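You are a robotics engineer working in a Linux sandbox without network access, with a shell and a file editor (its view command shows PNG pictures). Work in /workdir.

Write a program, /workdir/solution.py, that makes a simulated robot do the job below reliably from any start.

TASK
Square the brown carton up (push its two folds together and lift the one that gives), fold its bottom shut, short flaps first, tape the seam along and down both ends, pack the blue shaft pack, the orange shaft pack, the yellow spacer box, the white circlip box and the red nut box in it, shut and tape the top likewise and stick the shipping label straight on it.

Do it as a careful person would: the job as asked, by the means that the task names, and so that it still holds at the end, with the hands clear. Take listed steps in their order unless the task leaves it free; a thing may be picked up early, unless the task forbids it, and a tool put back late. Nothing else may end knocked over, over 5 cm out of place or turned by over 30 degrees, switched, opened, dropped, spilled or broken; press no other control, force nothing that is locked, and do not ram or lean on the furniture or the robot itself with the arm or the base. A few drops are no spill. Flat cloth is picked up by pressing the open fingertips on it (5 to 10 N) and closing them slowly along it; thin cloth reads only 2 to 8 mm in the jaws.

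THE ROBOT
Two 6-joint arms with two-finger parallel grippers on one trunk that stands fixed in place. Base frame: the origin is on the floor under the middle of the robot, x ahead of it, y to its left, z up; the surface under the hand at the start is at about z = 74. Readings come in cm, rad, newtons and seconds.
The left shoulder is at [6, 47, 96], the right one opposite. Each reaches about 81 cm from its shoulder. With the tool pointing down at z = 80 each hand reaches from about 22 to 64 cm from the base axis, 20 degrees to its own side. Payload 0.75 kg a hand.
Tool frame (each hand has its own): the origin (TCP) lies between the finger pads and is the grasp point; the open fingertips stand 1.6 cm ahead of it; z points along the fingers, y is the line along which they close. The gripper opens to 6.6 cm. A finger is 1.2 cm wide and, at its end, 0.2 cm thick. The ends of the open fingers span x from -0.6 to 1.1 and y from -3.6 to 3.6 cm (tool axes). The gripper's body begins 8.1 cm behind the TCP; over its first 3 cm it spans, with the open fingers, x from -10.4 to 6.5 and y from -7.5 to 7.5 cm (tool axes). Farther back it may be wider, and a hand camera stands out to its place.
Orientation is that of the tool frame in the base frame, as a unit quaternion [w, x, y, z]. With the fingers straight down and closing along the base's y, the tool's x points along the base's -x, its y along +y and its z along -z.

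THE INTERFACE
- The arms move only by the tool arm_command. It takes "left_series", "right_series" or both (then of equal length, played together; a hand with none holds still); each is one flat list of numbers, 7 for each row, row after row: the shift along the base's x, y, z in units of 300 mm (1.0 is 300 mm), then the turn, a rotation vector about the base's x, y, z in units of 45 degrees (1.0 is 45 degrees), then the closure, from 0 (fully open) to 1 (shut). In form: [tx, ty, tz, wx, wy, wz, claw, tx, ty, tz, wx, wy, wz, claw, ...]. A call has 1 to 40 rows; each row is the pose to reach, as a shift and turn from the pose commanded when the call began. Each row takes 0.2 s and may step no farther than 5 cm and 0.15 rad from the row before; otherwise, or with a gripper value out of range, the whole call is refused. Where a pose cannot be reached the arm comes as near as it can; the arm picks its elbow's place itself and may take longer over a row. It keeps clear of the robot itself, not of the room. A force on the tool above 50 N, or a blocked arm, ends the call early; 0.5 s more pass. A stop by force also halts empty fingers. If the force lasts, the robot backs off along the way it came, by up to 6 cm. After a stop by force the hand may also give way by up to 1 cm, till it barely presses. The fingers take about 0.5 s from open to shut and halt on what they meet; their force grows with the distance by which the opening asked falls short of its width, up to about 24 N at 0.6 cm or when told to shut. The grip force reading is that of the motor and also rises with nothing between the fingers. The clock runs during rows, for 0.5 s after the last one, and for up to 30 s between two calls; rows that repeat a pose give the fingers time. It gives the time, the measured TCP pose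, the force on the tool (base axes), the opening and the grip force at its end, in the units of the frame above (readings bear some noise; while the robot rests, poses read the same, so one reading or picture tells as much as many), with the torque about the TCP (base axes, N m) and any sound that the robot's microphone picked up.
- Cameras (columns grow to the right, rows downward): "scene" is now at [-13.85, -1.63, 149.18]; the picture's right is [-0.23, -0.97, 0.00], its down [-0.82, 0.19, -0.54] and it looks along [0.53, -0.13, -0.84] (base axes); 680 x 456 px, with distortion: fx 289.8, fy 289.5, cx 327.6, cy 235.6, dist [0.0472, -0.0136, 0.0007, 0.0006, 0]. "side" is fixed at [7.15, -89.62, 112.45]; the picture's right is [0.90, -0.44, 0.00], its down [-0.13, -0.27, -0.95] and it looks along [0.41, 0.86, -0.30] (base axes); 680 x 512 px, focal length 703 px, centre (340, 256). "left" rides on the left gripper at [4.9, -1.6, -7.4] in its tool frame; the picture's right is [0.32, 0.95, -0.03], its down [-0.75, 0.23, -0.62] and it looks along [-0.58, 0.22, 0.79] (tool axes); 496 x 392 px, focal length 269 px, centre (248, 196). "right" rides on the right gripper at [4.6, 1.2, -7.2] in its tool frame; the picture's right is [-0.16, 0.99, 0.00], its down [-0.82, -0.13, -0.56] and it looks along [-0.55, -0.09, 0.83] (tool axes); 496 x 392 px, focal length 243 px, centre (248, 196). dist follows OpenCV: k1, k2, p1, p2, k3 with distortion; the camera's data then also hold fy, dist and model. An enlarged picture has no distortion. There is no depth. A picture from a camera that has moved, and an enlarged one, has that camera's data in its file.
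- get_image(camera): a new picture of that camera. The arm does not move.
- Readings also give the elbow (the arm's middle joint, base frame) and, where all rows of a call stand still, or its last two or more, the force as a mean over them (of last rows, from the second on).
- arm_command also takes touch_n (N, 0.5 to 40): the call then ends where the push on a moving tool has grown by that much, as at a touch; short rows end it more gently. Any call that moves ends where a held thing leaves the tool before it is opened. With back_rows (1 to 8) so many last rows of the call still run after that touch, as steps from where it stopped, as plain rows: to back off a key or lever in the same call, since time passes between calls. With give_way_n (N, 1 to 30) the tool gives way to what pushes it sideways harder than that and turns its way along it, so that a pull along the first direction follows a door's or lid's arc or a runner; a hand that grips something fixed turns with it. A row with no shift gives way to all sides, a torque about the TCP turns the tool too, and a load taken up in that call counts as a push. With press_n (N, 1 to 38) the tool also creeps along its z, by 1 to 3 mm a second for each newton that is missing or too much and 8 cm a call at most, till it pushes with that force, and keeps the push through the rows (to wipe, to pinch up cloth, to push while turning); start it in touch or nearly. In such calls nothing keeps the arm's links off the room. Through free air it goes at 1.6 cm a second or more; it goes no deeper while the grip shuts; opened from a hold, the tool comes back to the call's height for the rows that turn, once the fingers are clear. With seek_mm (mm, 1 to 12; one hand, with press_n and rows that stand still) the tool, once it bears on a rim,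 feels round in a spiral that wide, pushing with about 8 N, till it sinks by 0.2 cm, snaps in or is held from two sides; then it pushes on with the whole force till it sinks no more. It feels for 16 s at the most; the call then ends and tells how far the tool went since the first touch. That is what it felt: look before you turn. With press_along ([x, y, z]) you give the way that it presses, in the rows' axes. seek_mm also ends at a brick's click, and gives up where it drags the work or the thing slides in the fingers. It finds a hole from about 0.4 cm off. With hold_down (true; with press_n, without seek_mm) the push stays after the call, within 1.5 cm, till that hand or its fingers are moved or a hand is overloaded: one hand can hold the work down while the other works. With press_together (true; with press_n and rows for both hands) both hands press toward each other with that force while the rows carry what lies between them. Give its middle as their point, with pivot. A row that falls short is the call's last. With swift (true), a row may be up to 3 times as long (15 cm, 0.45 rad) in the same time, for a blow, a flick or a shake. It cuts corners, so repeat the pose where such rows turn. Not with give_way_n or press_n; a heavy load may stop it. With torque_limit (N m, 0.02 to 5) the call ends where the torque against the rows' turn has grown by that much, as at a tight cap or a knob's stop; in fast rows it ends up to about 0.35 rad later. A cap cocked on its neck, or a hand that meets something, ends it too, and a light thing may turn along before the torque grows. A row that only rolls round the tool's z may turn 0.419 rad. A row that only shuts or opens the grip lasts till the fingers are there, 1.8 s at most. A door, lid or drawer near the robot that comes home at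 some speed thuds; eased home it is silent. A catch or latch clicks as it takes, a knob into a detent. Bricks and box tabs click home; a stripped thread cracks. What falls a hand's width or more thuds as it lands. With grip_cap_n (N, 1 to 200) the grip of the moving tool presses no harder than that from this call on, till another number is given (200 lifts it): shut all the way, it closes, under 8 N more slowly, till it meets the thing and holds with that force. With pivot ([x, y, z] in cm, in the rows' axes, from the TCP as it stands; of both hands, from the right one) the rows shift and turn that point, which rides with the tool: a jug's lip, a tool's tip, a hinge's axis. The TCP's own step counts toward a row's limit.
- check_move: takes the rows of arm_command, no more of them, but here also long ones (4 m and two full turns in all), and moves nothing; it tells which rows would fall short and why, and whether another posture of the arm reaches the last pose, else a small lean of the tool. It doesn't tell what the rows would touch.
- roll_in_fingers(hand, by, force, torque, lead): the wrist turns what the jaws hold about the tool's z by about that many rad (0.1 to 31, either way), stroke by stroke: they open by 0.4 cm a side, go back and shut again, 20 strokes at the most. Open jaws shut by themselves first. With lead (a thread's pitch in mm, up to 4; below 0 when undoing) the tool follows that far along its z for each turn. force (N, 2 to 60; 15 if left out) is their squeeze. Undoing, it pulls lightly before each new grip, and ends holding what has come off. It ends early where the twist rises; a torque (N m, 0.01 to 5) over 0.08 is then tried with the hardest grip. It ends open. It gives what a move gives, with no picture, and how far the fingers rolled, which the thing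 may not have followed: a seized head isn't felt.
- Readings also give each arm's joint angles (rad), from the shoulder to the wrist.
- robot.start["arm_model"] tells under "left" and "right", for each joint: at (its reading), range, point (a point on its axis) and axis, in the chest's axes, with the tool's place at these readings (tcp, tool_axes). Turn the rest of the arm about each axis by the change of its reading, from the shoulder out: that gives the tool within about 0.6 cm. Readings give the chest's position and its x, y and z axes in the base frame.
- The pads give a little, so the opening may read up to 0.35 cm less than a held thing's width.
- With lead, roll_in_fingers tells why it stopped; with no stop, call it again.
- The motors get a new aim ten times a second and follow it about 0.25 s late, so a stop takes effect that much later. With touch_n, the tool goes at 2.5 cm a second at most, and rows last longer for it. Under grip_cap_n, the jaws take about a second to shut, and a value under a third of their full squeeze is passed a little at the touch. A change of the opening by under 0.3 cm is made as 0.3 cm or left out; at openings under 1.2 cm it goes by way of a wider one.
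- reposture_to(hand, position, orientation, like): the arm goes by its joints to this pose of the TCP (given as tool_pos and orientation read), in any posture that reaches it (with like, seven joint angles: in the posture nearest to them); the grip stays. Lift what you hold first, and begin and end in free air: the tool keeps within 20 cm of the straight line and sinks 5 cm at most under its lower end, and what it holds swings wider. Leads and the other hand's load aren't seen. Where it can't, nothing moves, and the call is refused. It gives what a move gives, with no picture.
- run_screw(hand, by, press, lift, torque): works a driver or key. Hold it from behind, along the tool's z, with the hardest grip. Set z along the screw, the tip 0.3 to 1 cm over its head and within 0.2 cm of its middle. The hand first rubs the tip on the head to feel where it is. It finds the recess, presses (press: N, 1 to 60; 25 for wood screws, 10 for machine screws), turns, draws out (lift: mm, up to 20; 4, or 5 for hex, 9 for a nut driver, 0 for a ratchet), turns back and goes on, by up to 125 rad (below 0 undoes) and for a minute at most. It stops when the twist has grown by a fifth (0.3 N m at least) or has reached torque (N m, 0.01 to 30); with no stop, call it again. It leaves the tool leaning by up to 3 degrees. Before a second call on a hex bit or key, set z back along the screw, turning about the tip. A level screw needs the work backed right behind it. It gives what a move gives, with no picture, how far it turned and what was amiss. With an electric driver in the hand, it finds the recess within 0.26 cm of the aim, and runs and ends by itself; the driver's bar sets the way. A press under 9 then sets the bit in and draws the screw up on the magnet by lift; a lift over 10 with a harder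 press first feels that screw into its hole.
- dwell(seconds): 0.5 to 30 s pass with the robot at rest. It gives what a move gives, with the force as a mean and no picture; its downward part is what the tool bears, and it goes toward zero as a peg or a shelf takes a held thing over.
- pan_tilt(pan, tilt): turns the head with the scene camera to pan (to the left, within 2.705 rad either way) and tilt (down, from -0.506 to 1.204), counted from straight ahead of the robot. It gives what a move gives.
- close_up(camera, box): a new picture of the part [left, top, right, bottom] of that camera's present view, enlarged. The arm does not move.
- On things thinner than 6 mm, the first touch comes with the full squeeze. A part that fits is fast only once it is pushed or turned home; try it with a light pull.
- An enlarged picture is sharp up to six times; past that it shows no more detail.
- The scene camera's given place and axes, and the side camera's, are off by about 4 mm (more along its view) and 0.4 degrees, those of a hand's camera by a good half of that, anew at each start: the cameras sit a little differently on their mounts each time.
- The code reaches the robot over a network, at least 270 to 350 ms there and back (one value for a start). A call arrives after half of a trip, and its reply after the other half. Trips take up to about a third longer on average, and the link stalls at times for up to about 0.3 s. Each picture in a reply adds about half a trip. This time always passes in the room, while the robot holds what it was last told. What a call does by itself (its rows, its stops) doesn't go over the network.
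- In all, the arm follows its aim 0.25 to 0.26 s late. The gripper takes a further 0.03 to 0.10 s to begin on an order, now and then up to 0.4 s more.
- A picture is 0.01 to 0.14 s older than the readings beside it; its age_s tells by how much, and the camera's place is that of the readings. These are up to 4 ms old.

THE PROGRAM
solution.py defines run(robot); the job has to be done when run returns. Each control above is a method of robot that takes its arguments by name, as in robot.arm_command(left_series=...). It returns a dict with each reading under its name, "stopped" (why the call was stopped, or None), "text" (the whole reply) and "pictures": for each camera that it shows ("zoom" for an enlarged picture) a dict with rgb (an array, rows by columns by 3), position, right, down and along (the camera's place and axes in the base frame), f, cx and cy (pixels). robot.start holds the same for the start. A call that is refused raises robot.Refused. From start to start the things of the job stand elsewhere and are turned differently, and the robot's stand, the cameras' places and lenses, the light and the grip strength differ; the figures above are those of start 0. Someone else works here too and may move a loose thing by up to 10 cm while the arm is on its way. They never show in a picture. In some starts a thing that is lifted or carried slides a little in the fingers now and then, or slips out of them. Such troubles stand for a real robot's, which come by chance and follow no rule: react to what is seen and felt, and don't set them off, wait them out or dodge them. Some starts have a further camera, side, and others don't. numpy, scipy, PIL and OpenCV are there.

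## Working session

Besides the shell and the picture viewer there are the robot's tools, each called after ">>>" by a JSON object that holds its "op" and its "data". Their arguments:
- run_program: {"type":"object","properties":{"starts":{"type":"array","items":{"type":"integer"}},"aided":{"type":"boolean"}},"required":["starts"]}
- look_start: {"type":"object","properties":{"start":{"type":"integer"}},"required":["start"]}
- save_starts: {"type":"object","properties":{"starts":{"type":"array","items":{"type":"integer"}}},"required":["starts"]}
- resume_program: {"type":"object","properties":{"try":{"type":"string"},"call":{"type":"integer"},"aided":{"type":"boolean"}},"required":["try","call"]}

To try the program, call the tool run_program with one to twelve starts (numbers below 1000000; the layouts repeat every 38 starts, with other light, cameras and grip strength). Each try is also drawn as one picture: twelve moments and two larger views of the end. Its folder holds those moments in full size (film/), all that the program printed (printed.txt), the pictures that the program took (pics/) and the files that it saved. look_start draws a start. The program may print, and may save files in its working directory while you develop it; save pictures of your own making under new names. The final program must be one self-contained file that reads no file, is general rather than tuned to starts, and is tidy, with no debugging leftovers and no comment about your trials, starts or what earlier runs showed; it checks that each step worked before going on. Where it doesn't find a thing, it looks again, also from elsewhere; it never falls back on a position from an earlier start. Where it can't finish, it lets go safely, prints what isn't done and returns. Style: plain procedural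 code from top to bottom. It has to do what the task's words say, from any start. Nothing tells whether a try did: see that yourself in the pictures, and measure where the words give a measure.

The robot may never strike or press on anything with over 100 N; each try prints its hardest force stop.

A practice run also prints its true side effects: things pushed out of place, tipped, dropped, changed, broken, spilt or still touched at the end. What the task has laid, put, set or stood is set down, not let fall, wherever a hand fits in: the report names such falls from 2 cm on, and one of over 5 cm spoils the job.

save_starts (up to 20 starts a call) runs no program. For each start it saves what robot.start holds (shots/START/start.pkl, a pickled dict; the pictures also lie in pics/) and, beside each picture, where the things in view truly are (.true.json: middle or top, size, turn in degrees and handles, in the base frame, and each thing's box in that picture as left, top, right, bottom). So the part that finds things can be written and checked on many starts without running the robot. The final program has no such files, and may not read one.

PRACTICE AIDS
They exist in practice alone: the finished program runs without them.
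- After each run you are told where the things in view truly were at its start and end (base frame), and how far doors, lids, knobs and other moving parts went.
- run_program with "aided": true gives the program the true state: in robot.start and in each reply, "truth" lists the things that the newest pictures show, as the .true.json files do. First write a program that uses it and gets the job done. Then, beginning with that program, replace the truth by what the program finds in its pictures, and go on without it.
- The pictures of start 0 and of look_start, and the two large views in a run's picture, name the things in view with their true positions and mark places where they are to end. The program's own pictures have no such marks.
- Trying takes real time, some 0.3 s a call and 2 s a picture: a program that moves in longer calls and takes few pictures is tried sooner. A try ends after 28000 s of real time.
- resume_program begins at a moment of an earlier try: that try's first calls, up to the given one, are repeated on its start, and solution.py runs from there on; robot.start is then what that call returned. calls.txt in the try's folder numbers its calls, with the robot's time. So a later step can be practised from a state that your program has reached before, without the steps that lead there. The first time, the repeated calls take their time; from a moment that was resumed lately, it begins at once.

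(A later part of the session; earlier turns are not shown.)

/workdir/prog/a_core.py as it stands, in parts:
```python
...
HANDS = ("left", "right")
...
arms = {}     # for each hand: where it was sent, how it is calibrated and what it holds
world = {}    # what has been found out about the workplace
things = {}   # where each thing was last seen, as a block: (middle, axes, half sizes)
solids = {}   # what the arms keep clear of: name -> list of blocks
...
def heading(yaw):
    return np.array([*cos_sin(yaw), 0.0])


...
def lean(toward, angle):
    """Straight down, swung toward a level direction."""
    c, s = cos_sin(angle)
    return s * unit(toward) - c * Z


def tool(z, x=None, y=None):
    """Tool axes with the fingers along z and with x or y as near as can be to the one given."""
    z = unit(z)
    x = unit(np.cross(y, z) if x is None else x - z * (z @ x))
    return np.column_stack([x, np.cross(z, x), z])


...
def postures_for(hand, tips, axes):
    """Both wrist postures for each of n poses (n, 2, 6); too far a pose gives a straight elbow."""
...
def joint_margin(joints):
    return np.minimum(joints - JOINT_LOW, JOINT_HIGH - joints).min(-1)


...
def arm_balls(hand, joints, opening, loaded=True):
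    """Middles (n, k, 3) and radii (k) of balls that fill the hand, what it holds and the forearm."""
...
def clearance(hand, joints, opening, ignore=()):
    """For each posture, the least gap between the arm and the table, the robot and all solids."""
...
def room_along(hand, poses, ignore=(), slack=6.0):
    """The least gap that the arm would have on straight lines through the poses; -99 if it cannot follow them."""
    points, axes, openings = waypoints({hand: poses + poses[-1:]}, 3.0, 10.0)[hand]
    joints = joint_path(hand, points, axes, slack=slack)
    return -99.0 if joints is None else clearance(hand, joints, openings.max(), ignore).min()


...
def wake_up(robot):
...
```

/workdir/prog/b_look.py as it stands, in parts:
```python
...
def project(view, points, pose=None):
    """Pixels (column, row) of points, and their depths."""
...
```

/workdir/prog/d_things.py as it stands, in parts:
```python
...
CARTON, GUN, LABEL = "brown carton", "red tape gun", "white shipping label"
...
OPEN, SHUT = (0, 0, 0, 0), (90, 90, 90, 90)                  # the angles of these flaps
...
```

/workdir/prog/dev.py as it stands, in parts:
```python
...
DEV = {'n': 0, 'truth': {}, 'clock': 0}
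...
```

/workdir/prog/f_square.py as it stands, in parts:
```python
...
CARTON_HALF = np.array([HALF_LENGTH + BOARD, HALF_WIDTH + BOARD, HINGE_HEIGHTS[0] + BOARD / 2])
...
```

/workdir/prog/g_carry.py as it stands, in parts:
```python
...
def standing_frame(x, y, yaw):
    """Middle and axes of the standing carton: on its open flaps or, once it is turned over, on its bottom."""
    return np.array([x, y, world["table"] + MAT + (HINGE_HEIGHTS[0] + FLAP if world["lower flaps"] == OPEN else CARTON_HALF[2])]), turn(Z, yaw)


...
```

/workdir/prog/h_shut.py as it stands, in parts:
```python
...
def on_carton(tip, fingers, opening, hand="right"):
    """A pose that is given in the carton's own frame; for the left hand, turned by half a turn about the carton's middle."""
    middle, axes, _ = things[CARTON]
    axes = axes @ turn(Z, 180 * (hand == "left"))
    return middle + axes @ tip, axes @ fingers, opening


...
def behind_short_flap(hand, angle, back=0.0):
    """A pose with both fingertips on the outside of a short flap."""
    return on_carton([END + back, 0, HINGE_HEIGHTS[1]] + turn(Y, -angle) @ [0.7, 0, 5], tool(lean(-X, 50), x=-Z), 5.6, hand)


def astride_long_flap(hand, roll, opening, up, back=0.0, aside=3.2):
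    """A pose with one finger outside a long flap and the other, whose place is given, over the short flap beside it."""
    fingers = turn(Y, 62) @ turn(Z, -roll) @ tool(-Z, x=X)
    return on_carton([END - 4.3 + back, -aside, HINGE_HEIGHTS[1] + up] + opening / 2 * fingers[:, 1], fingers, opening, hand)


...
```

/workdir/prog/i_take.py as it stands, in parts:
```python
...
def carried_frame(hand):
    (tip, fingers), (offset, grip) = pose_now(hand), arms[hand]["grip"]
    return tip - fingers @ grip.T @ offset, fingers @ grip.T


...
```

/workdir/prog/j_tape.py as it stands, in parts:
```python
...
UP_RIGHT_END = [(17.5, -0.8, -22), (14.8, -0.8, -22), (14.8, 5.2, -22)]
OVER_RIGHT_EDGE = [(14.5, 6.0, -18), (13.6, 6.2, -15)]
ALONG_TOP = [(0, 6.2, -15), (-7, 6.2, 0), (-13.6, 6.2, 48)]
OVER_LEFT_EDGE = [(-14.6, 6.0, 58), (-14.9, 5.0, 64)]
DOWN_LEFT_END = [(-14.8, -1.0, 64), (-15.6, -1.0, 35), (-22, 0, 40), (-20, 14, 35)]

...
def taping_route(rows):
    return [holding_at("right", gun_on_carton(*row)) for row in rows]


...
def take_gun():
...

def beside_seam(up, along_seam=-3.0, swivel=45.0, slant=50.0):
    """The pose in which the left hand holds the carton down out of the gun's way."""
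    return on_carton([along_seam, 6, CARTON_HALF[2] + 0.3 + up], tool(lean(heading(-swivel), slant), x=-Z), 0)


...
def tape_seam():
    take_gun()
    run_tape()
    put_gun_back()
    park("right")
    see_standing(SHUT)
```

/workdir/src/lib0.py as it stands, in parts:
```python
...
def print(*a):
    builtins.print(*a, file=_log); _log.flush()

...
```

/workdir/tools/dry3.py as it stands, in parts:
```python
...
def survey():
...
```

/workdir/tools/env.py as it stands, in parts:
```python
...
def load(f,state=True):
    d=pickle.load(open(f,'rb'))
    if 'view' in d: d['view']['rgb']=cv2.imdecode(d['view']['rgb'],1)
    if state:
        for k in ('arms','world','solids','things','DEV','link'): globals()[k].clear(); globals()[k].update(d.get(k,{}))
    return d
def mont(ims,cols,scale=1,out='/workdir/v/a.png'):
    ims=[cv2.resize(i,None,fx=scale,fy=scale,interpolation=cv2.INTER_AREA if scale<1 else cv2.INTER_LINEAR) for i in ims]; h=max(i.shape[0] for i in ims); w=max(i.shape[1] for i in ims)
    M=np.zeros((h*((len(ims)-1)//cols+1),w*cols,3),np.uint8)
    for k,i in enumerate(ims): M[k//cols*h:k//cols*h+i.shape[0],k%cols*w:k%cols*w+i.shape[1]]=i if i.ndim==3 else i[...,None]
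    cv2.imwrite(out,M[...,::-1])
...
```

```bash
cd /workdir && cat /tmp/w.py; cat tools/dry3.py tools/fakes.py; cat exp/f8.py; sed -n '/def survey/,$p' prog/e_calibrate.py
```

```text
def job(robot):
    wake_up(robot); survey(); take_gun(); solids.clear()
    for low in (OPEN,SHUT):
      world['lower flaps']=low
      for yaw in (-50,-60,-70,-80):
        print('yaw',yaw,'low',low[0])
        for x in (36,39,42):
            row=''
            for y in (-6,-9,-12,-15,-18):
                things[CARTON]=(*standing_frame(x,y,yaw),CARTON_HALF)
                r=room_along('right',taping_route([(19,9,-22)]+UP_RIGHT_END+OVER_RIGHT_EDGE+ALONG_TOP+OVER_LEFT_EDGE+DOWN_LEFT_END),(*HANDS,'table'))
                l=arms['right']['load']; arms['right']['load']=l[:0]
                f=[room_along(h,[behind_short_flap(h,*a) for a in ((-20,3),(0,0),(110,0),(45,7))]+[astride_long_flap(h,*a) for a in ((20,6.6,4.3,7.5,6),(20,6.6,-0.8),(80,6.6,0.3),(80,6.6,1.2,8))],HANDS) for h in HANDS]; arms['right']['load']=l
                b=room_along('left',[beside_seam(5),beside_seam(0)],HANDS)
                row+=' | '+' '.join('%2.0f'%min(v,9) if v>-99 else ' -' for v in (r,*f,b))
            print(x,row)
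# dry3.py exp.py starts... : ideal robot, vision replaced by expectation
import sys; A=sys.argv[1:]
exec(open('/workdir/tools/env.py').read())
sys.path.insert(0,'/workdir/tools'); from lay import truth
exec(open(A[0]).read())
V=os.environ.get('V')
def note(*a):
    if V and re.search(V,str(a[0])): print('  ',*map(_f,a))
def show(*a): pass
def angles(*a): pass
def ckpt(n=''): DEV['stage']=n
class Rb:
    Refused=KeyError
    def rd(s): return dict(link['readings'],text='',stopped=None,clock=Rb.t,pictures=dict(Rb.start['pictures'],zoom=Rb.start['pictures']['scene']))
    def arm_command(s,**kw):
        for h in HANDS:
            if h+'_series' in kw:
                r=np.array(kw[h+'_series']).reshape(-1,7); r=np.vstack([np.zeros(7),r]); R=matrix_of(r[:,3:6]*np.pi/4)
                assert len(r)<=41 and length(np.diff(r[:,:3],axis=0)).max()*30<=5 and angle_between(R[1:],R[:-1]).max()<=0.15,'step'
        Rb.t+=0.2*len(r)+0.7
        return s.rd()
    def __getattr__(s,n): return lambda **kw:s.rd()
def dev_moved(h,row,stop,o): link['readings'][h+'_joint angles']=list(np.insert(row[6:12],2,0))
def survey():
    T=truth(Rb.s); world['table']=T['yellow spacer box']['foot_top_z'][0] if 'yellow spacer box' in T else 74; world['table felt']=True
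    solids["back of the table"] = [([102, 0, 90], np.eye(3), [25, 100, 25])]; look('scene')
    for n in HALF_SIZES:
        t=T.get(n.replace('white ship','ship'))
        if not t: continue
        c=np.array(t['centre'])+(8*heading(t['yaw']) if n==CARTON else 0); yaw=t['yaw']+90*(n==LABEL)
        if n!=GUN and heading(yaw)@(X if n==LABEL else -Y)<0: yaw+=180
        note_place(n,as_block(n,[*c[:2],yaw,t['size'][0]/7.44 if n in BOXES else 1,0]))
    note_place(GUN,as_block(GUN,[*json.load(open('/workdir/tools/guns.json'))[str(Rb.s)],1,0])); world['homes']=dict(things)
def find(n): return things[n]
def fit_carton(blocks,guesses,spread): solids[CARTON]=blocks(guesses[0]); return guesses[0]
if os.path.exists('/workdir/tools/fakes.py'): exec(open('/workdir/tools/fakes.py').read())
for s in (range(38) if A[1]=='all' else map(int,A[1:])):
    Rb.s=s; Rb.t=0; Rb.start=pickle.load(open(f'/workdir/shots/{s}/start.pkl','rb')); DEV['n']=0; t0=time.time()
    try: job(Rb()); print(s,'ok',round(Rb.t),DEV['n'],round(time.time()-t0,1))
    except Trouble as e: print(s,'TROUBLE',e,[f'{f.name}:{f.lineno}' for f in traceback.extract_tb(e.__traceback__)][1:])
def explain(hand,poses,ignore=AT_WORK):
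    points,axes,op=waypoints({hand:poses+poses[-1:]},3.0,10.0)[hand]; o=postures_for(hand,points,axes); m=joint_margin(o)
    for k in range(len(o)): print(hand,points[k],o[k,0],o[k,1,3:],m[k],clearance(hand,o[k,:1],op.max(),ignore))
if os.environ.get('X'):
    _mr=most_room
    def most_room(hand,options,route,ignore=(),enough=1.5):
        options=list(options); r=_mr(hand,options,route,ignore,enough)
        if r[0]<0: print(r); explain(hand,route(*r[1]),ignore); sys.exit()
        return r
def spotted(n,*a):
    note_place(n,things[n]); return True
def dev_gun(*a): pass
def gripped(*a): return True
def heard(s): return 9
def see_gun_in_hand(): pass
def job(robot):
    fold_shut()
def survey():
    """Finds all things roughly, calibrates clear of them, and then finds them exactly."""
    solids["back of the table"] = [([102, 0, 90], np.eye(3), [25, 100, 25])]
    names = (CARTON, LABEL, GUN, *PACKS, *sorted(BOXES, key=lambda name: "white" in name))
    views = look_around()
    for name in names:
        if not searched_out(name, views):
            find(name)
    calibrate()
    feel_table()
    for name in names:
        find(name)
    world["homes"] = dict(things)
```

```bash
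cd /workdir && cat > /tmp/w2.py <<'E'
def job(robot):
    wake_up(robot); survey(); take_gun(); solids.clear()
    print(world['table'], arms['right']['grip'])
    for low in (OPEN,SHUT):
        world['lower flaps']=low
        things[CARTON]=(*standing_frame(39,-15,-60),CARTON_HALF)
        for row in [(19,9,-22)]+UP_RIGHT_END+OVER_RIGHT_EDGE+ALONG_TOP+OVER_LEFT_EDGE+DOWN_LEFT_END:
            p=taping_route([row])[0]; o=postures_for('right',p[0][None],p[1][None])[0]
            print(row,p[0],o[0],o[1,3:],joint_margin(o),clearance('right',o[:1],2.2,(*HANDS,'table')), 'lowest',(arm_balls('right',o[:1],2.2)[0][0,:,2]-arm_balls('right',o[:1],2.2)[1]).min()-world['table'])
E
python3 tools/dry3.py /tmp/w2.py 20
```

```text
73.7 (array([-3.4, -1.8, -2.1]), array([[ 0.84,  0.  ,  0.54],
       [-0.  , -1.  ,  0.  ],
       [ 0.54, -0.  , -0.84]]))
(19, 9, -22) [ 55.22 -38.9  111.34] [-0.13  0.02  1.67  0.99  0.93 -0.85] [-2.15 -0.93  2.29] [1.09 0.76] [22.71] lowest 19.171725073362907
(17.5, -0.8, -22) [ 54.47 -37.6  101.54] [-0.1   0.08  1.94  1.25  0.76 -1.23] [-1.89 -0.76  1.92] [1.06 1.06] [20.29] lowest 9.37172507336291
(14.8, -0.8, -22) [ 53.12 -35.26 101.54] [-0.03  0.03  1.99  1.27  0.7  -1.22] [-1.87 -0.7   1.92] [1.01 1.01] [19.63] lowest 9.37172507336291
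(14.8, 5.2, -22) [ 53.12 -35.26 107.54] [-0.03 -0.04  1.86  1.07  0.78 -0.94] [-2.07 -0.78  2.2 ] [1.14 0.86] [22.11] lowest 15.371725073362938
(14.5, 6.0, -18) [ 52.43 -34.06 108.99] [ 0.02 -0.09  1.86  0.97  0.73 -0.87] [-2.17 -0.73  2.27] [1.14 0.78] [22.55] lowest 16.311585210641795
(13.6, 6.2, -15) [ 51.55 -32.54 109.62] [ 0.09 -0.13  1.88  0.89  0.67 -0.8 ] [-2.26 -0.67  2.34] [1.12 0.71] [22.65] lowest 16.61318292800432
(0, 6.2, -15) [ 44.75 -20.76 109.62] [ 0.53 -0.22  1.97  0.35  0.4  -0.1 ] [-2.79 -0.4   3.04] [1.03 0.01] [19.26] lowest 16.613182928004335
(-7, 6.2, 0) [ 38.99 -10.79 111.1 ] [ 1.   -0.11  1.8  -0.7   0.64  0.87] [ 2.44 -0.64 -2.27] [1.2  0.61] [16.26] lowest 17.06887112585072
(-13.6, 6.2, 48) [ 28.49   7.41 107.67] [ 1.52  0.66  0.92 -1.2   1.45  0.61] [ 1.95 -1.45 -2.53] [0.34 0.34] [13.25] lowest 17.691354575514836
(-14.6, 6.0, 58) [ 26.82  10.3  105.33] [ 1.57  0.9   0.62 -1.28  1.56  0.43] [ 1.86 -1.56 -2.72] [0.04 0.04] [12.56] lowest 17.431216497666313
(-14.9, 5.0, 64) [ 26.06  11.61 102.86] [ 1.59  1.06  0.43 -1.33  1.61  0.31] [ 1.81 -1.61 -2.83] [-0.15 -0.15] [11.57] lowest 16.363395732476988
(-14.8, -1.0, 64) [26.11 11.53 96.86] [ 1.58  1.06  0.63 -1.33  1.56  0.5 ] [ 1.81 -1.56 -2.64] [0.05 0.05] [7.2] lowest 10.363395732476988
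(-15.6, -1.0, 35) [ 29.26   6.07 102.58] [ 1.49  0.55  1.22 -1.15  1.26  0.95] [ 2.   -1.26 -2.19] [0.64 0.57] [8.95] lowest 10.468557873057222
(-22, 0, 40) [ 25.35  12.84 102.87] [ 1.57  0.93  0.54 -1.13  1.5   0.64] [ 2.01 -1.5  -2.5 ] [-0.04 -0.04] [6.36] lowest 11.490863029855177
(-20, 14, 35) [ 27.06   9.89 117.58] [ 1.53  0.85  0.2  -1.07  1.64  0.32] [ 2.07 -1.64 -2.83] [-0.38 -0.38] [16.62] lowest 24.578504963368218
(19, 9, -22) [ 55.22 -38.9  103.54] [-0.13  0.08  1.86  1.18  0.81 -1.14] [-1.96 -0.81  2.  ] [1.14 1.02] [21.24] lowest 11.371725073362896
(17.5, -0.8, -22) [ 54.47 -37.6   93.74] [-0.1   0.22  2.05  1.53  0.71 -1.6 ] [-1.61 -0.71  1.55] [0.95 0.95] [17.74] lowest 1.571725073362927
(14.8, -0.8, -22) [ 53.12 -35.26  93.74] [-0.03  0.18  2.11  1.59  0.66 -1.63] [-1.55 -0.66  1.51] [0.89 0.89] [16.83] lowest 1.571725073362913
(14.8, 5.2, -22) [ 53.12 -35.26  99.74] [-0.03  0.06  2.03  1.34  0.68 -1.31] [-1.8  -0.68  1.83] [0.97 0.97] [18.93] lowest 7.571725073362899
(14.5, 6.0, -18) [ 52.43 -34.06 101.19] [ 0.02 -0.    2.04  1.27  0.61 -1.25] [-1.87 -0.61  1.89] [0.96 0.96] [19.02] lowest 8.511585210641812
(13.6, 6.2, -15) [ 51.55 -32.54 101.82] [ 0.09 -0.05  2.06  1.22  0.54 -1.21] [-1.92 -0.54  1.93] [0.94 0.94] [18.72] lowest 8.813182928004352
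(0, 6.2, -15) [ 44.75 -20.76 101.82] [ 0.53 -0.14  2.16  0.91  0.17 -0.68] [-2.23 -0.17  2.47] [0.84 0.59] [16.88] lowest 8.813182928004338
(-7, 6.2, 0) [ 38.99 -10.79 103.3 ] [ 1.   -0.05  2.   -1.03  0.47  1.25] [ 2.12 -0.47 -1.89] [1.   0.94] [13.38] lowest 9.268871125850751
(-13.6, 6.2, 48) [28.49  7.41 99.87] [ 1.52  0.71  1.1  -1.23  1.37  0.83] [ 1.91 -1.37 -2.31] [0.51 0.46] [9.24] lowest 9.891354575514868
(-14.6, 6.0, 58) [26.82 10.3  97.53] [ 1.57  0.93  0.82 -1.29  1.5   0.65] [ 1.86 -1.5  -2.49] [0.24 0.24] [8.32] lowest 9.631216497666344
(-14.9, 5.0, 64) [26.06 11.61 95.06] [ 1.59  1.08  0.64 -1.33  1.55  0.54] [ 1.81 -1.55 -2.6 ] [0.06 0.06] [5.4] lowest 8.563395732476977
(-14.8, -1.0, 64) [26.11 11.53 89.06] [ 1.58  1.17  0.67 -1.33  1.52  0.65] [ 1.81 -1.52 -2.49] [0.05 0.05] [-0.6] lowest 2.563395732477005
(-15.6, -1.0, 35) [29.26  6.07 94.78] [ 1.49  0.64  1.34 -1.22  1.18  1.15] [ 1.92 -1.18 -1.99] [0.58 0.58] [7.63] lowest 2.668557873057239
(-22, 0, 40) [25.35 12.84 95.07] [ 1.57  0.95  0.77 -1.16  1.39  0.87] [ 1.98 -1.39 -2.27] [0.19 0.19] [4.27] lowest 3.6908630298552367
(-20, 14, 35) [ 27.06   9.89 109.78] [ 1.53  0.72  0.68 -1.08  1.46  0.63] [ 2.06 -1.46 -2.51] [0.1 0.1] [11.09] lowest 17.66855787305721
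20 ok 26 11 0.3
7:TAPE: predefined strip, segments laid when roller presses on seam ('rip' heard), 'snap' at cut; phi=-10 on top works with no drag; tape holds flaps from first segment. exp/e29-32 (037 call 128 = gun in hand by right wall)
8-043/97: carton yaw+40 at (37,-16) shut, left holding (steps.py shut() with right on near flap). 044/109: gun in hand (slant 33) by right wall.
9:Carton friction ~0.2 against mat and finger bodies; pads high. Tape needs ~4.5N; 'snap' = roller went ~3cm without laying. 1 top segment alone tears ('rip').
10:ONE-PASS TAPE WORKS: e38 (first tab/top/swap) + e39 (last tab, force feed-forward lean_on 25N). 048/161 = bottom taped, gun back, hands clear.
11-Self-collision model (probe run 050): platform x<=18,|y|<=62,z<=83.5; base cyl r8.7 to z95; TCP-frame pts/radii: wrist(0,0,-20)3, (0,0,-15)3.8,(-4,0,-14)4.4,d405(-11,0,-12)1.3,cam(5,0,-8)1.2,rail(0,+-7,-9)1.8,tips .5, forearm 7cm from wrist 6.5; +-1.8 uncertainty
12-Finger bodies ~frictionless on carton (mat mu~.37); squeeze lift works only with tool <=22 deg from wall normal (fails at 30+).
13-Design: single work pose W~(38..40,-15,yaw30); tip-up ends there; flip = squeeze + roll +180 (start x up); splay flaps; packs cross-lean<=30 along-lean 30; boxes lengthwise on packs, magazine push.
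14-
```

```bash
cd /workdir && python3 - <<'E'
import re
s=open('prog/j_tape.py').read()
s=s.replace("OVER_LEFT_EDGE = [(-14.6, 6.0, 58), (-14.9, 5.0, 64)]","OVER_LEFT_EDGE = [(-14.6, 6.0, 53), (-14.9, 5.0, 57)]")
s=s.replace("DOWN_LEFT_END = [(-14.8, -1.0, 64), (-15.6, -1.0, 35), (-22, 0, 40), (-20, 14, 35)]","DOWN_LEFT_END = [(-14.8, -1.0, 64), (-15.6, -1.0, 35), (-20, 0, 35), (-19, 12, 20)]")
open('prog/j_tape.py','w').write(s)
E
cat > /tmp/w.py <<'E'
def job(robot):
    wake_up(robot); survey(); take_gun(); solids.clear()
    for low in (OPEN,SHUT):
      world['lower flaps']=low
      for yaw in (-50,-60,-70):
        print('yaw',yaw,'low',low[0])
        for x in (36,39,42):
            row=''
            for y in (-12,-15,-18,-21):
                things[CARTON]=(*standing_frame(x,y,yaw),CARTON_HALF)
                r=room_along('right',taping_route([(19,9,-22)]+UP_RIGHT_END+OVER_RIGHT_EDGE+ALONG_TOP+OVER_LEFT_EDGE+DOWN_LEFT_END),(*HANDS,'table'))
                l=arms['right']['load']; arms['right']['load']=l[:0]
                f=[room_along(h,[behind_short_flap(h,*a) for a in ((-20,3),(0,0),(110,0),(45,7))]+[astride_long_flap(h,*a) for a in ((20,6.6,4.3,7.5,6),(20,6.6,-0.8),(80,6.6,0.3),(80,6.6,1.2,8))],HANDS) for h in HANDS]; arms['right']['load']=l
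                b=[room_along('left',[beside_seam(5,*o),beside_seam(0,*o)],HANDS) for o in ((-3,45,50),(-3,35,60),(-6,35,55))]
                row+=' | '+' '.join('%2.0f'%min(v,9) if v>-99 else ' -' for v in (r,*f,*b))
            print(x,row)
E
python3 tools/dry3.py /tmp/w.py 20; cat exp/e38.py exp/e39.py | head -120
```

```text
yaw -50 low 0
36  |  3  8  9  9  9  9 |  3  8  9  9  9  9 |  3  8  9  9  9  9 |  3  8  9  9  9  9
39  |  5  9  9  9  9  9 |  5  9  9  9  9  9 |  5  9  9  9  9  9 |  5  9  9  -  9  9
42  |  7  9  -  9  9  9 |  7  9  -  9  9  9 |  7  9  -  -  9  9 |  7  9  -  -  9  9
yaw -60 low 0
36  |  -  9  9  9  9  9 |  5  9  9  9  9  9 |  5  9  9  -  9  9 |  5  9  9  -  9  9
39  |  -  9  9  9  9  9 |  7  9  9  -  9  9 |  7  9  9  -  9  9 |  7  9  9  -  -  9
42  |  -  9  9  -  9  9 |  7  9  9  -  9  9 |  7  9  9  -  -  9 |  7  9  9  -  -  -
yaw -70 low 0
36  |  -  9  9  9  9  9 |  -  9  9  -  9  9 |  -  9  9  -  9  9 |  7  9  9  -  -  -
39  |  -  9  9  -  9  9 |  -  9  9  -  9  9 |  -  9  9  -  -  9 |  7  9  9  -  -  -
42  |  -  9  9  -  -  9 |  -  9  9  -  -  - |  -  9  9  -  -  - |  8  9  9  -  -  -
yaw -50 low 90
36  | -1  2  9  9  9  9 | -1  2  9  9  9  9 | -1  2  9  9  9  9 | -1  2  9  9  9  9
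39  | -1  3  9  9  9  9 | -1  3  9  9  9  9 | -1  3  9  9  9  9 | -1  3  9  9  9  9
42  | -1  5  -  9  9  9 | -1  5  9  9  9  9 | -1  5  9  9  9  9 | -1  5  9  -  9  9
yaw -60 low 90
36  |  -  4  9  9  9  9 | -1  4  9  9  9  9 | -1  4  9  9  9  9 | -1  4  9  -  9  9
39  |  -  6  9  9  9  9 | -1  6  9  9  9  9 | -1  6  9  -  9  9 | -1  6  9  -  9  9
42  |  -  8  9  9  9  9 | -1  8  9  -  9  9 | -1  8  9  -  9  9 | -1  8  9  -  -  9
yaw -70 low 90
36  |  -  5  9  9  9  9 |  -  5  9  -  9  9 |  -  5  9  -  9  9 | -1  5  9  -  -  9
39  |  -  8  9  -  9  9 |  -  8  9  -  9  9 |  -  8  9  -  -  9 | -0  8  9  -  -  -
42  |  -  9  9  -  9  9 |  -  9  9  -  -  9 |  -  9  9  -  -  - |  2  9  9  -  -  -
20 ok 26 11 0.6
def press(h,F):
    for k in range(6):
        if force(h)[2]>F: break
        go(**{h:(want(h)-min(2,(F+3-force(h)[2])/6)*Z,)},step=0.7)
    show('press',[h])
def run(robot):
    begin(robot); M,u=S['M'],S['u']; w=np.cross(Z,u); G["dryframe"]=(M,u,w)
    def gun(*a): return gun_at(M-0.5*w,u,*a)
    press('left',28); M,u,w=see()
    go(right=gun(15,1,-25),step=1)
    for uu in np.arange(14,11.9,-0.5):
        if 'rip' in go(right=gun(uu,1,-25),step=0.5)['text'].split('heard')[-1][:20]: break
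    uu-=0.6; go(right=gun(uu,1,-25),step=0.5); gun_rep('in',M,u)
    go(right=gun(uu,5.6,-25),step=0.6); gun_rep('up',M,u)
    go(right=[gun(uu,6.6,-20),gun(12,6.8,-15),gun(11,5.6,-14),gun(10,5.0,-14)],step=0.5); gun_rep('corner',M,u)
    go(right=gun(-1,5.0,-14),step=1); gun_rep('top',M,u)
    R=tool(lean(u-w,45),y=u+w)
    go(left=[(want('left')+10*Z,),tip_at(M-12*u+16*w+12*Z,R,1)],step=2); ckpt()
    go(right=gun(-5,5.0,-14),step=1)
    go(right=gun(-5,9.3,-14),step=1); swing('right',gun(-5,9.3,0),1,pivot=-S['gun'][1].T@S['gun'][0]); gun_rep('swapped',M,u); print(joints('right'))
    go(right=[gun(-5,5,0),gun(-12,5,0)],step=1); gun_rep('top',M,u); image('side'); ckpt()
    go(left=[tip_at(M-4*u+12*w+8*Z,R,1),tip_at(M-4*u+5.5*w+7*Z,R,1),tip_at(M-4*u+5.5*w+4*Z,R,1)],step=1.5); press('left',28); gun_rep('held',M,u); image('side'); ckpt()
    for a in [(-12,5.3,45),(-13.8,5.3,55),(-13.2,4,65),(-12.6,3.5,68),(-12.6,1,68)]:
        go(right=gun(*a),step=0.6,turn=0.06); gun_rep('last',M,u)
    zoom('side',M-14*u+5*Z,15)
    go(right=gun(-19,1,68),step=1); gun_rep('off',M,u); zoom('side',M-10*u+5*Z,15); ckpt()
def run(robot):
    begin(robot); M,u=S['M'],S['u']; w=np.cross(Z,u); G["dryframe"]=(M,u,w)
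    M,u,w=see(); dw=-0.5
    def gun(*a): return gun_at(M+dw*w,u,*a)
    go(right=gun(-5,5.0,-14),step=1)
    go(right=gun(-5,9.3,-14),step=1); dw=0.3; swing('right',gun(-5.5,9.3,0),1,pivot=-S['gun'][1].T@S['gun'][0])
    go(right=[gun(-5.5,5,0),gun(-8,5,0)],step=1); gun_rep('top',M,u)
    R=tool(lean(u-w,50),y=u+w)
    go(left=[tip_at(M-3*u+12*w+8*Z,R,1),tip_at(M-3*u+5.5*w+7*Z,R,1),tip_at(M-3*u+5.5*w+5.6*Z,R,1)],step=1.5); lean_on(left=-25*Z); show(); gun_rep('held',M,u); ckpt()
    M,u,w=frame(); dw=0.9
    for a in [(-12,5.2,30),(-14,5.3,50),(-15.3,5.8,62),(-15,4.6,66),(-13.3,4.4,68),(-13.3,1,68)]:
        go(right=gun(*a),step=0.6,turn=0.08); gun_rep('last',M,u)
    image('side')
    go(right=gun(-20,1,68),step=1); gun_rep('off',M,u); lean_on(left=0*Z); go(left=[(want('left')+10*Z+5*w,),([35,25,112],DOWN)])
    go(right=gun(-20,12,60)); zoom('scene',M,20); ckpt()
    p,R=S['gunhome']; go(right=gun(-8,14,10)); swing('right',(p+33*Z,R),0); swing('right',(p+12*Z,R),0); swing('right',(p+0.8*Z,R),1,step=1.5)
    go(right=(None,None,0.2),hold=2); swing('right',(p+14*Z,R),0); go(right=(p+30*Z,)); see(); thing('red tape gun'); ckpt()
```

```bash
cd /workdir && python3 - <<'E'
s=open('prog/j_tape.py').read()
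s=s.replace("def beside_seam(up, along_seam=-3.0, swivel=45.0, slant=50.0):","def beside_seam(up):")
s=s.replace("on_carton([along_seam, 6, CARTON_HALF[2] + 0.3 + up], tool(lean(heading(-swivel), slant), x=-Z), 0)","on_carton([-3, 6, CARTON_HALF[2] + 0.3 + up], tool(lean(heading(-35), 58), x=-Z), 0)")
open('prog/j_tape.py','w').write(s)
E
cat > exp/f9.py <<'E'
def job(robot):
    tape_seam()
E
python3 tools/build.py exp/f9.py 075_start2 214; ls runs 2>/dev/null | tail -3; cat tools/l.sh; cat tools/build.py
```

```text
073_start2
074_start2
075_start2
#!/bin/bash
# l.sh [n dirs] [grep -v pattern]: logs of the last run(s)
cd /workdir; for R in $(ls -dt runs/* | head -${1:-1} | sort); do echo "== $R"; grep -Ev "${2:-^$}" $R/log.txt | cut -c1-${W:-260}; tail -3 $R/printed.txt; done
# build.py final | build.py [exp.py|-] [run call]
import sys,base64,glob,zlib,re
src='\n\n'.join(open(f).read() for f in sorted(glob.glob('/workdir/prog/[a-z]_*.py')))
a=sys.argv[1:]
if a[:1]==['final']:
    open('/workdir/solution.py','w').write(''.join(l for l in src.splitlines(True) if not l.rstrip().endswith('# dev'))); sys.exit()
st=''
if len(a)>2: st=base64.b64encode(zlib.compress(open(sorted(glob.glob(f'/workdir/runs/{a[1]}*/state_{a[2]}.pkl'),key=len)[0],'rb').read())).decode()
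job=open(a[0]).read() if a and a[0]!='-' else 'job=run\n'
open('/workdir/solution.py','w').write(src+open('/workdir/prog/dev.py').read()+f'\nSTATE={st!r}\n'+job+'\ndef run(robot): dev_main(robot, job)\n')
```

>>> {"op": "resume_program", "data": {"try": "075_start2", "call": 214, "aided": true}}

```text
start 2: the program ran to its end; ended at 541 s after 29 calls; force stops 0; side effects: ct carton back is still touched; ct carton back bottom is still touched; ct gun is still touched; picture: runs/076_start2/film.png
truly, at the start (base frame, cm): brown carton middle [39.2, -3.6, 73.5], turned -78.0 degrees; blue shaft pack middle [64.4, 8.8, 74.5], turned -94.0 degrees; brown carton inside top [34.9, -4.5, 81.7], turned -78.0 degrees; orange shaft pack middle [62.0, -21.5, 74.5], turned -94.0 degrees; yellow spacer box middle [35.0, 24.2, 75.1], turned -111.0 degrees; white circlip box middle [44.2, 35.8, 75.1], turned 123.0 degrees; red nut box middle [46.3, 18.8, 75.2], turned 29.0 degrees; shipping label middle [60.5, 33.8, 80.7], turned -114.0 degrees; brown carton front bottom flap middle [30.3, -5.5, 73.5], turned to 0.0 degrees (shut 90.0, open 0.0); brown carton left bottom flap middle [29.5, 0.0, 74.2], turned to 0.0 degrees (shut 90.0, open 0.0); brown carton left wall middle [38.1, 1.8, 74.2], turned to 2.0 degrees (shut 90.0, open 0.0); brown carton back bottom flap middle [33.6, -21.1, 74.5], turned to 0.0 degrees (shut 90.0, open 0.0); brown carton left top flap middle [46.6, 3.6, 74.2], turned to 0.0 degrees (shut 90.0, open 0.0); brown carton back wall middle [42.6, -19.2, 74.5], turned to 178.0 degrees (shut 90.0, open 0.0); brown carton front top flap middle [48.1, -1.7, 73.5], turned to 0.0 degrees (shut 90.0, open 0.0); label feeder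 middle [62.9, 32.7, 76.9], turned -114.0 degrees
truly, at the end (base frame, cm): brown carton middle [24.3, 0.1, 86.5], turned -60.0 degrees; blue shaft pack middle [64.4, 8.8, 74.5], turned -94.0 degrees; brown carton inside top [31.4, 4.2, 90.9], turned -60.0 degrees; orange shaft pack middle [62.0, -21.5, 74.5], turned -94.0 degrees; yellow spacer box middle [35.0, 24.2, 75.1], turned -111.0 degrees; white circlip box middle [44.2, 35.8, 75.1], turned 123.0 degrees; red nut box middle [46.3, 18.8, 75.2], turned 29.0 degrees; shipping label middle [60.5, 33.8, 80.7], turned -114.0 degrees; brown carton right wall middle [38.2, -7.7, 86.5], turned to 89.9 degrees (shut 90.0, open 0.0); brown carton right bottom flap middle [36.1, -4.2, 91.2], turned to 89.2 degrees (shut 90.0, open 0.0); red tape gun middle [38.8, -13.9, 105.5], turned -51.0 degrees; brown carton right top flap middle [38.2, -7.7, 77.7], turned to 0.0 degrees (shut 90.0, open 0.0); brown carton back bottom flap middle [35.0, 6.2, 92.1], turned to 81.7 degrees (shut 90.0, open 0.0); brown carton back wall middle [38.5, 8.2, 86.5], turned to 90.1 degrees (shut 90.0, open 0.0); brown carton front bottom flap middle [27.1, 1.7, 94.1], turned to 52.1 degrees (shut 90.0, open 0.0); brown carton back top flap middle [38.5, 8.2, 77.4], turned to 0.2 degrees (shut 90.0, open 0.0)
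truly, parts that move: brown carton front bottom flap turns from 90 (shut) to 0 (open) degrees: 0 at the start, 0 to 90.3 on the way, 52.1 at the end; brown carton left bottom flap turns from 90 (shut) to 0 (open) degrees: 0 at the start, -0.4 to 102.9 on the way, 87.3 at the end; brown carton left wall turns from 90 (shut) to 0 (open) degrees: 2 at the start, 2 to 92.3 on the way, 90 at the end; brown carton back bottom flap turns from 90 (shut) to 0 (open) degrees: 0 at the start, 0 to 90.3 on the way, 81.7 at the end; brown carton left top flap turns from 90 (shut) to 0 (open) degrees: 0 at the start, 0 to 0 on the way, -0 at the end; brown carton back wall turns from 90 (shut) to 0 (open) degrees: 178 at the start, 87.7 to 178 on the way, 90.1 at the end; brown carton front top flap turns from 90 (shut) to 0 (open) degrees: 0 at the start, 0 to 0 on the way, 0 at the end; brown carton right bottom flap turns from 90 (shut) to 0 (open) degrees: -1.3 at the start, -1.3 to 107.1 on the way, 89.2 at the end
```

```bash
cd /workdir && W=210 tools/l.sh
```

```text
== runs/076_start2
214 roomiest right 15.75 (33 0)
216 spotted red tape gun right 0.77 0.67 [ 50.65 -46.86  76.05] 43.60 err [-0.69 -0.51 -0.07] 0.60
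216 roomiest right 16.19 (33 0)
219 gun grip r p [ 49.64 -50.72  73.95] dp [ 0.21 -0.21 -0.  ] dR [-0.1 -0.4 -0.2] F [-2.8  1.1  2.2] w 2.19
220 gun up r p [ 49.29 -50.68  85.7 ] dp [-0.14 -0.17 -0.25] dR [-0.2  0.4 -0.1] F [  0.5   0.  -10.6] w 2.19
223 above roller true [17.7   0.94  8.15] model [18.98  0.03  8.84] sent [19.  0.  9.] mid err [-1.15  0.86  0.41] w 2.19 carton [-0.37 -8.05 -0.08] 0 False
224 gun in hand [ 0.08 -0.16 -0.07 -1.09  0.68 -3.6 ] 0.93 0.70
225 carton fit [ 39.84 -15.35 -55.91  91.93  90.    96.62  92.03  90.  ] 0.92 0.71
225  carton (33.20 -19.90 86.50) -56.00 90  {backwall:88.0 leftwall:92.0}
226 seen roller true [17.7   0.8   8.15] model [17.88  0.22  9.43] sent [17.9   0.19  9.59] mid err [-0.97  0.46  0.26] w 2.19 carton [-0.38 -8.06 -0.08] 0 False
226 CKPT  t 505.20 cpu 1.62
229 in roller true [14.05  0.36 -2.3 ] model [14.15 -0.12 -1.  ] sent [14.8 -0.  -0.8] mid err [-0.98  0.36  0.2 ] w 2.19 carton [-0.38 -8.06 -0.08] 0 False
231 up roller true [14.23  0.42  3.46] model [14.05 -0.07  4.89] sent [14.8 -0.   5.2] mid err [-0.94  0.26  0.22] w 2.19 carton [-0.52 -8.08 -0.08] 0 False
233 edge roller true [14.26 -0.01  3.49] model [13.9  -0.63  4.79] sent [13.6 -0.   6.2] mid err [-0.85  0.3   0.28] w 2.19 carton [-0.52 -8.08 -0.08] 0 False
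235 top roller true [2.04 0.   3.17] model [ 1.74 -0.53  4.36] sent [-0.  -0.   6.2] mid err [-0.8   0.38  0.2 ] w 2.19 carton [-12.81  -7.86  -0.08] 0 False
242 carton fit [ 39.54 -14.75 -55.65  91.53  91.34  90.    89.97  90.  ] 0.10 0.08
242  carton (24.30 0.10 86.50) -60.00 90  {backB:81.6 frontB:52.1}
243 carton fit [ 44.81  -9.06 -33.72  86.04  90.    90.    69.26  90.  ] 0.14 0.10
243  carton (24.30 0.10 86.50) -60.00 90  {backB:81.6 frontB:52.1}
243 CRASH Trouble the carton is not as expected (job:1603 tape_seam:1524 run_tape:1503 see_standing:1188 fit_carton:1046)
243 CKPT end t 539.70 cpu 3.81
```

```bash
cd /workdir && cat tools/vw.py tools/env.py; ls runs/076_start2/*.pkl; python3 tools/vw.py 076_start2 1 1.5 gun; grep -h "tape gun" runs/065*/log.txt runs/068*/log.txt | cut -c1-150
```

```text
# vw.py run cols scale n n n ... : saved views with fitted outline
import sys; A=sys.argv[1:]
exec(open('/workdir/tools/env.py').read())
ims=[]
for n in A[3:]:
    r,n=(n.split(':') if ':' in n else (A[0],n))
    for f in sorted(glob.glob(f'runs/{r}/view_*{n}*')) if not n.isdigit() else glob.glob(f'runs/{r}/view_{int(n):04d}*')[:1]:
        d=load(f); im=d['view']['rgb'].copy()
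        if 'parts' in d and not os.environ.get('RAW'): im=draw(d['view'],d['parts'])
        cv2.putText(im,f.split('start')[1].replace('/view_',' ')[:-4],(3,16),0,0.55,(255,255,0),2); ims.append(im)
mont(ims,int(A[1]),float(A[2]))
# exec this: program namespace for offline work
import os,sys,glob
os.makedirs('/tmp/dry',exist_ok=True); os.chdir('/tmp/dry')
for _p in sorted(glob.glob('/workdir/prog/[a-z]_*.py'))+['/workdir/prog/dev.py']: exec(compile(open(_p).read(),_p,'exec'))
os.chdir('/workdir'); STATE=''
def note(*a): print(*map(_f,a))
def dev_view(*a,**k): pass
def load(f,state=True):
    d=pickle.load(open(f,'rb'))
    if 'view' in d: d['view']['rgb']=cv2.imdecode(d['view']['rgb'],1)
    if state:
        for k in ('arms','world','solids','things','DEV','link'): globals()[k].clear(); globals()[k].update(d.get(k,{}))
    return d
def mont(ims,cols,scale=1,out='/workdir/v/a.png'):
    ims=[cv2.resize(i,None,fx=scale,fy=scale,interpolation=cv2.INTER_AREA if scale<1 else cv2.INTER_LINEAR) for i in ims]; h=max(i.shape[0] for i in ims); w=max(i.shape[1] for i in ims)
    M=np.zeros((h*((len(ims)-1)//cols+1),w*cols,3),np.uint8)
    for k,i in enumerate(ims): M[k//cols*h:k//cols*h+i.shape[0],k%cols*w:k%cols*w+i.shape[1]]=i if i.ndim==3 else i[...,None]
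    cv2.imwrite(out,M[...,::-1])
def draw(view,parts,col=(0,255,0),im=None):
    im=view['rgb'].copy() if im is None else im
    cv2.drawContours(im,cv2.findContours(silhouette(view,parts),cv2.RETR_LIST,cv2.CHAIN_APPROX_NONE)[0],-1,col,1); return im
runs/076_start2/state_226.pkl
runs/076_start2/state_243.pkl
runs/076_start2/view_0216_spot_redgun.pkl
runs/076_start2/view_0224_gun.pkl
runs/076_start2/view_0225_carton.pkl
runs/076_start2/view_0242_carton.pkl
runs/076_start2/view_0243_carton.pkl
132 spotted red tape gun scene 0.95 0.95 [ 56.86 -47.92  77.87] 26.70
131 spotted red tape gun scene 0.94 0.94 [ 50.85 -46.67  76.05] 41.80
129 spotted red tape gun scene 0.90 0.90 [ 50.12 -44.25  76.73] 2.80
131 spotted red tape gun scene 0.93 0.93 [ 38.89 -49.4   76.4 ] 29.50 err [-0.19 -0.2  -0.07] -0.50
```

View /workdir/v/a.png

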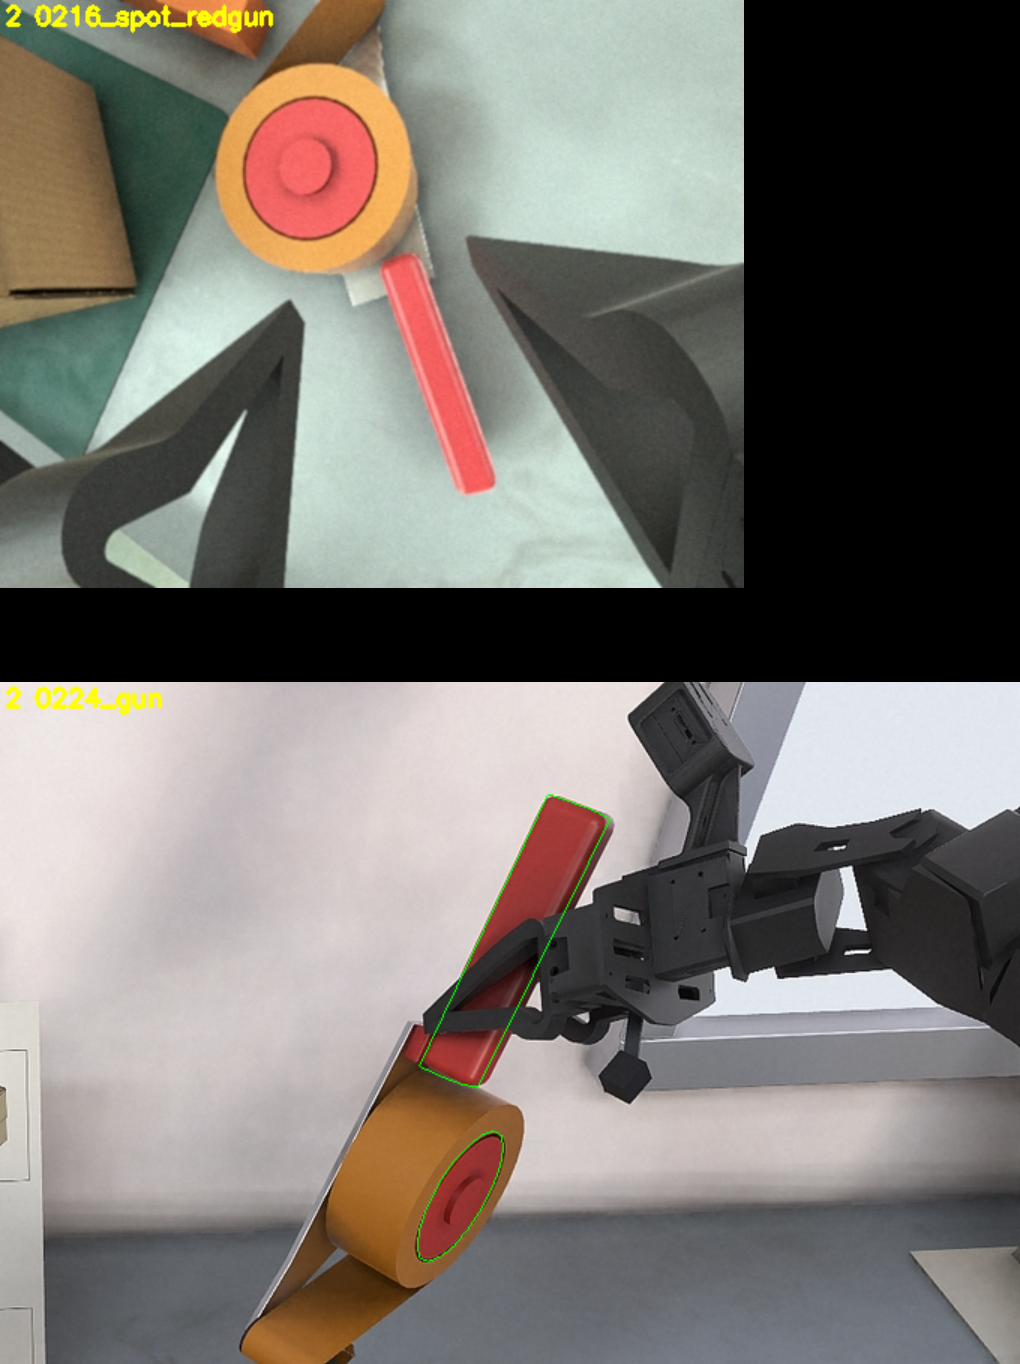

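```bash
cd /workdir && cat > /tmp/g.py <<'E'
exec(open('/workdir/tools/env.py').read())
d=load('runs/076_start2/view_0224_gun.pkl'); v=d['view']; g=DEV['truth'][GUN]; print(g, DEV['gauge'], world['camera'])
print(DEV['truth']['brown carton'],DEV['truth'].get('brown carton inside top'),things[CARTON][0])
s=load('runs/076_start2/state_226.pkl'); m,ax=carried_frame('right')
im=np.pad(v['rgb'],((0,60),(0,0),(0,0)))
def dot(p,c): cv2.circle(im,np.int32(project(v,np.array(p))[0]).tolist(),3,c,-1)
for z in (-2.5,0,2.5): dot(m+ax@(GUN_ROLLER+z*Z),(0,255,0))
dot(m,(0,255,0)); dot(np.array(g['centre'])+DEV['gauge'],(0,0,255)); dot(np.array(g['handles'][0])+DEV['gauge'],(0,0,255))
print((np.array(g['centre'])+DEV['gauge']-m)@ax,(np.array(g['handles'][0])+DEV['gauge']-m)@ax)
mont([im],1,1.3)
E
python3 /tmp/g.py
```

```text
{'name': 'red tape gun', 'centre': [56.1, -38.6, 106.2], 'size': [30.7, 12.5, 5.8], 'yaw': 119.0, 'tilt': 92, 'foot_top_z': [89.6, 122.9], 'handles': [[56.9, -40.4, 115.5]], 'n': 224} [ 0.24 -0.35  0.12] [ 0.11 -0.31  0.16  0.01 -0.   -0.01]
{'name': 'brown carton', 'centre': [33.2, -19.9, 86.5], 'size': [27.0, 10.1, 0.4], 'yaw': -56.0, 'tilt': 90, 'foot_top_z': [81.4, 91.5], 'n': 224} None [ 39.84 -15.35  86.45]
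[ 0.38  0.21 -0.26] [-8.85 -2.05 -0.05]
```

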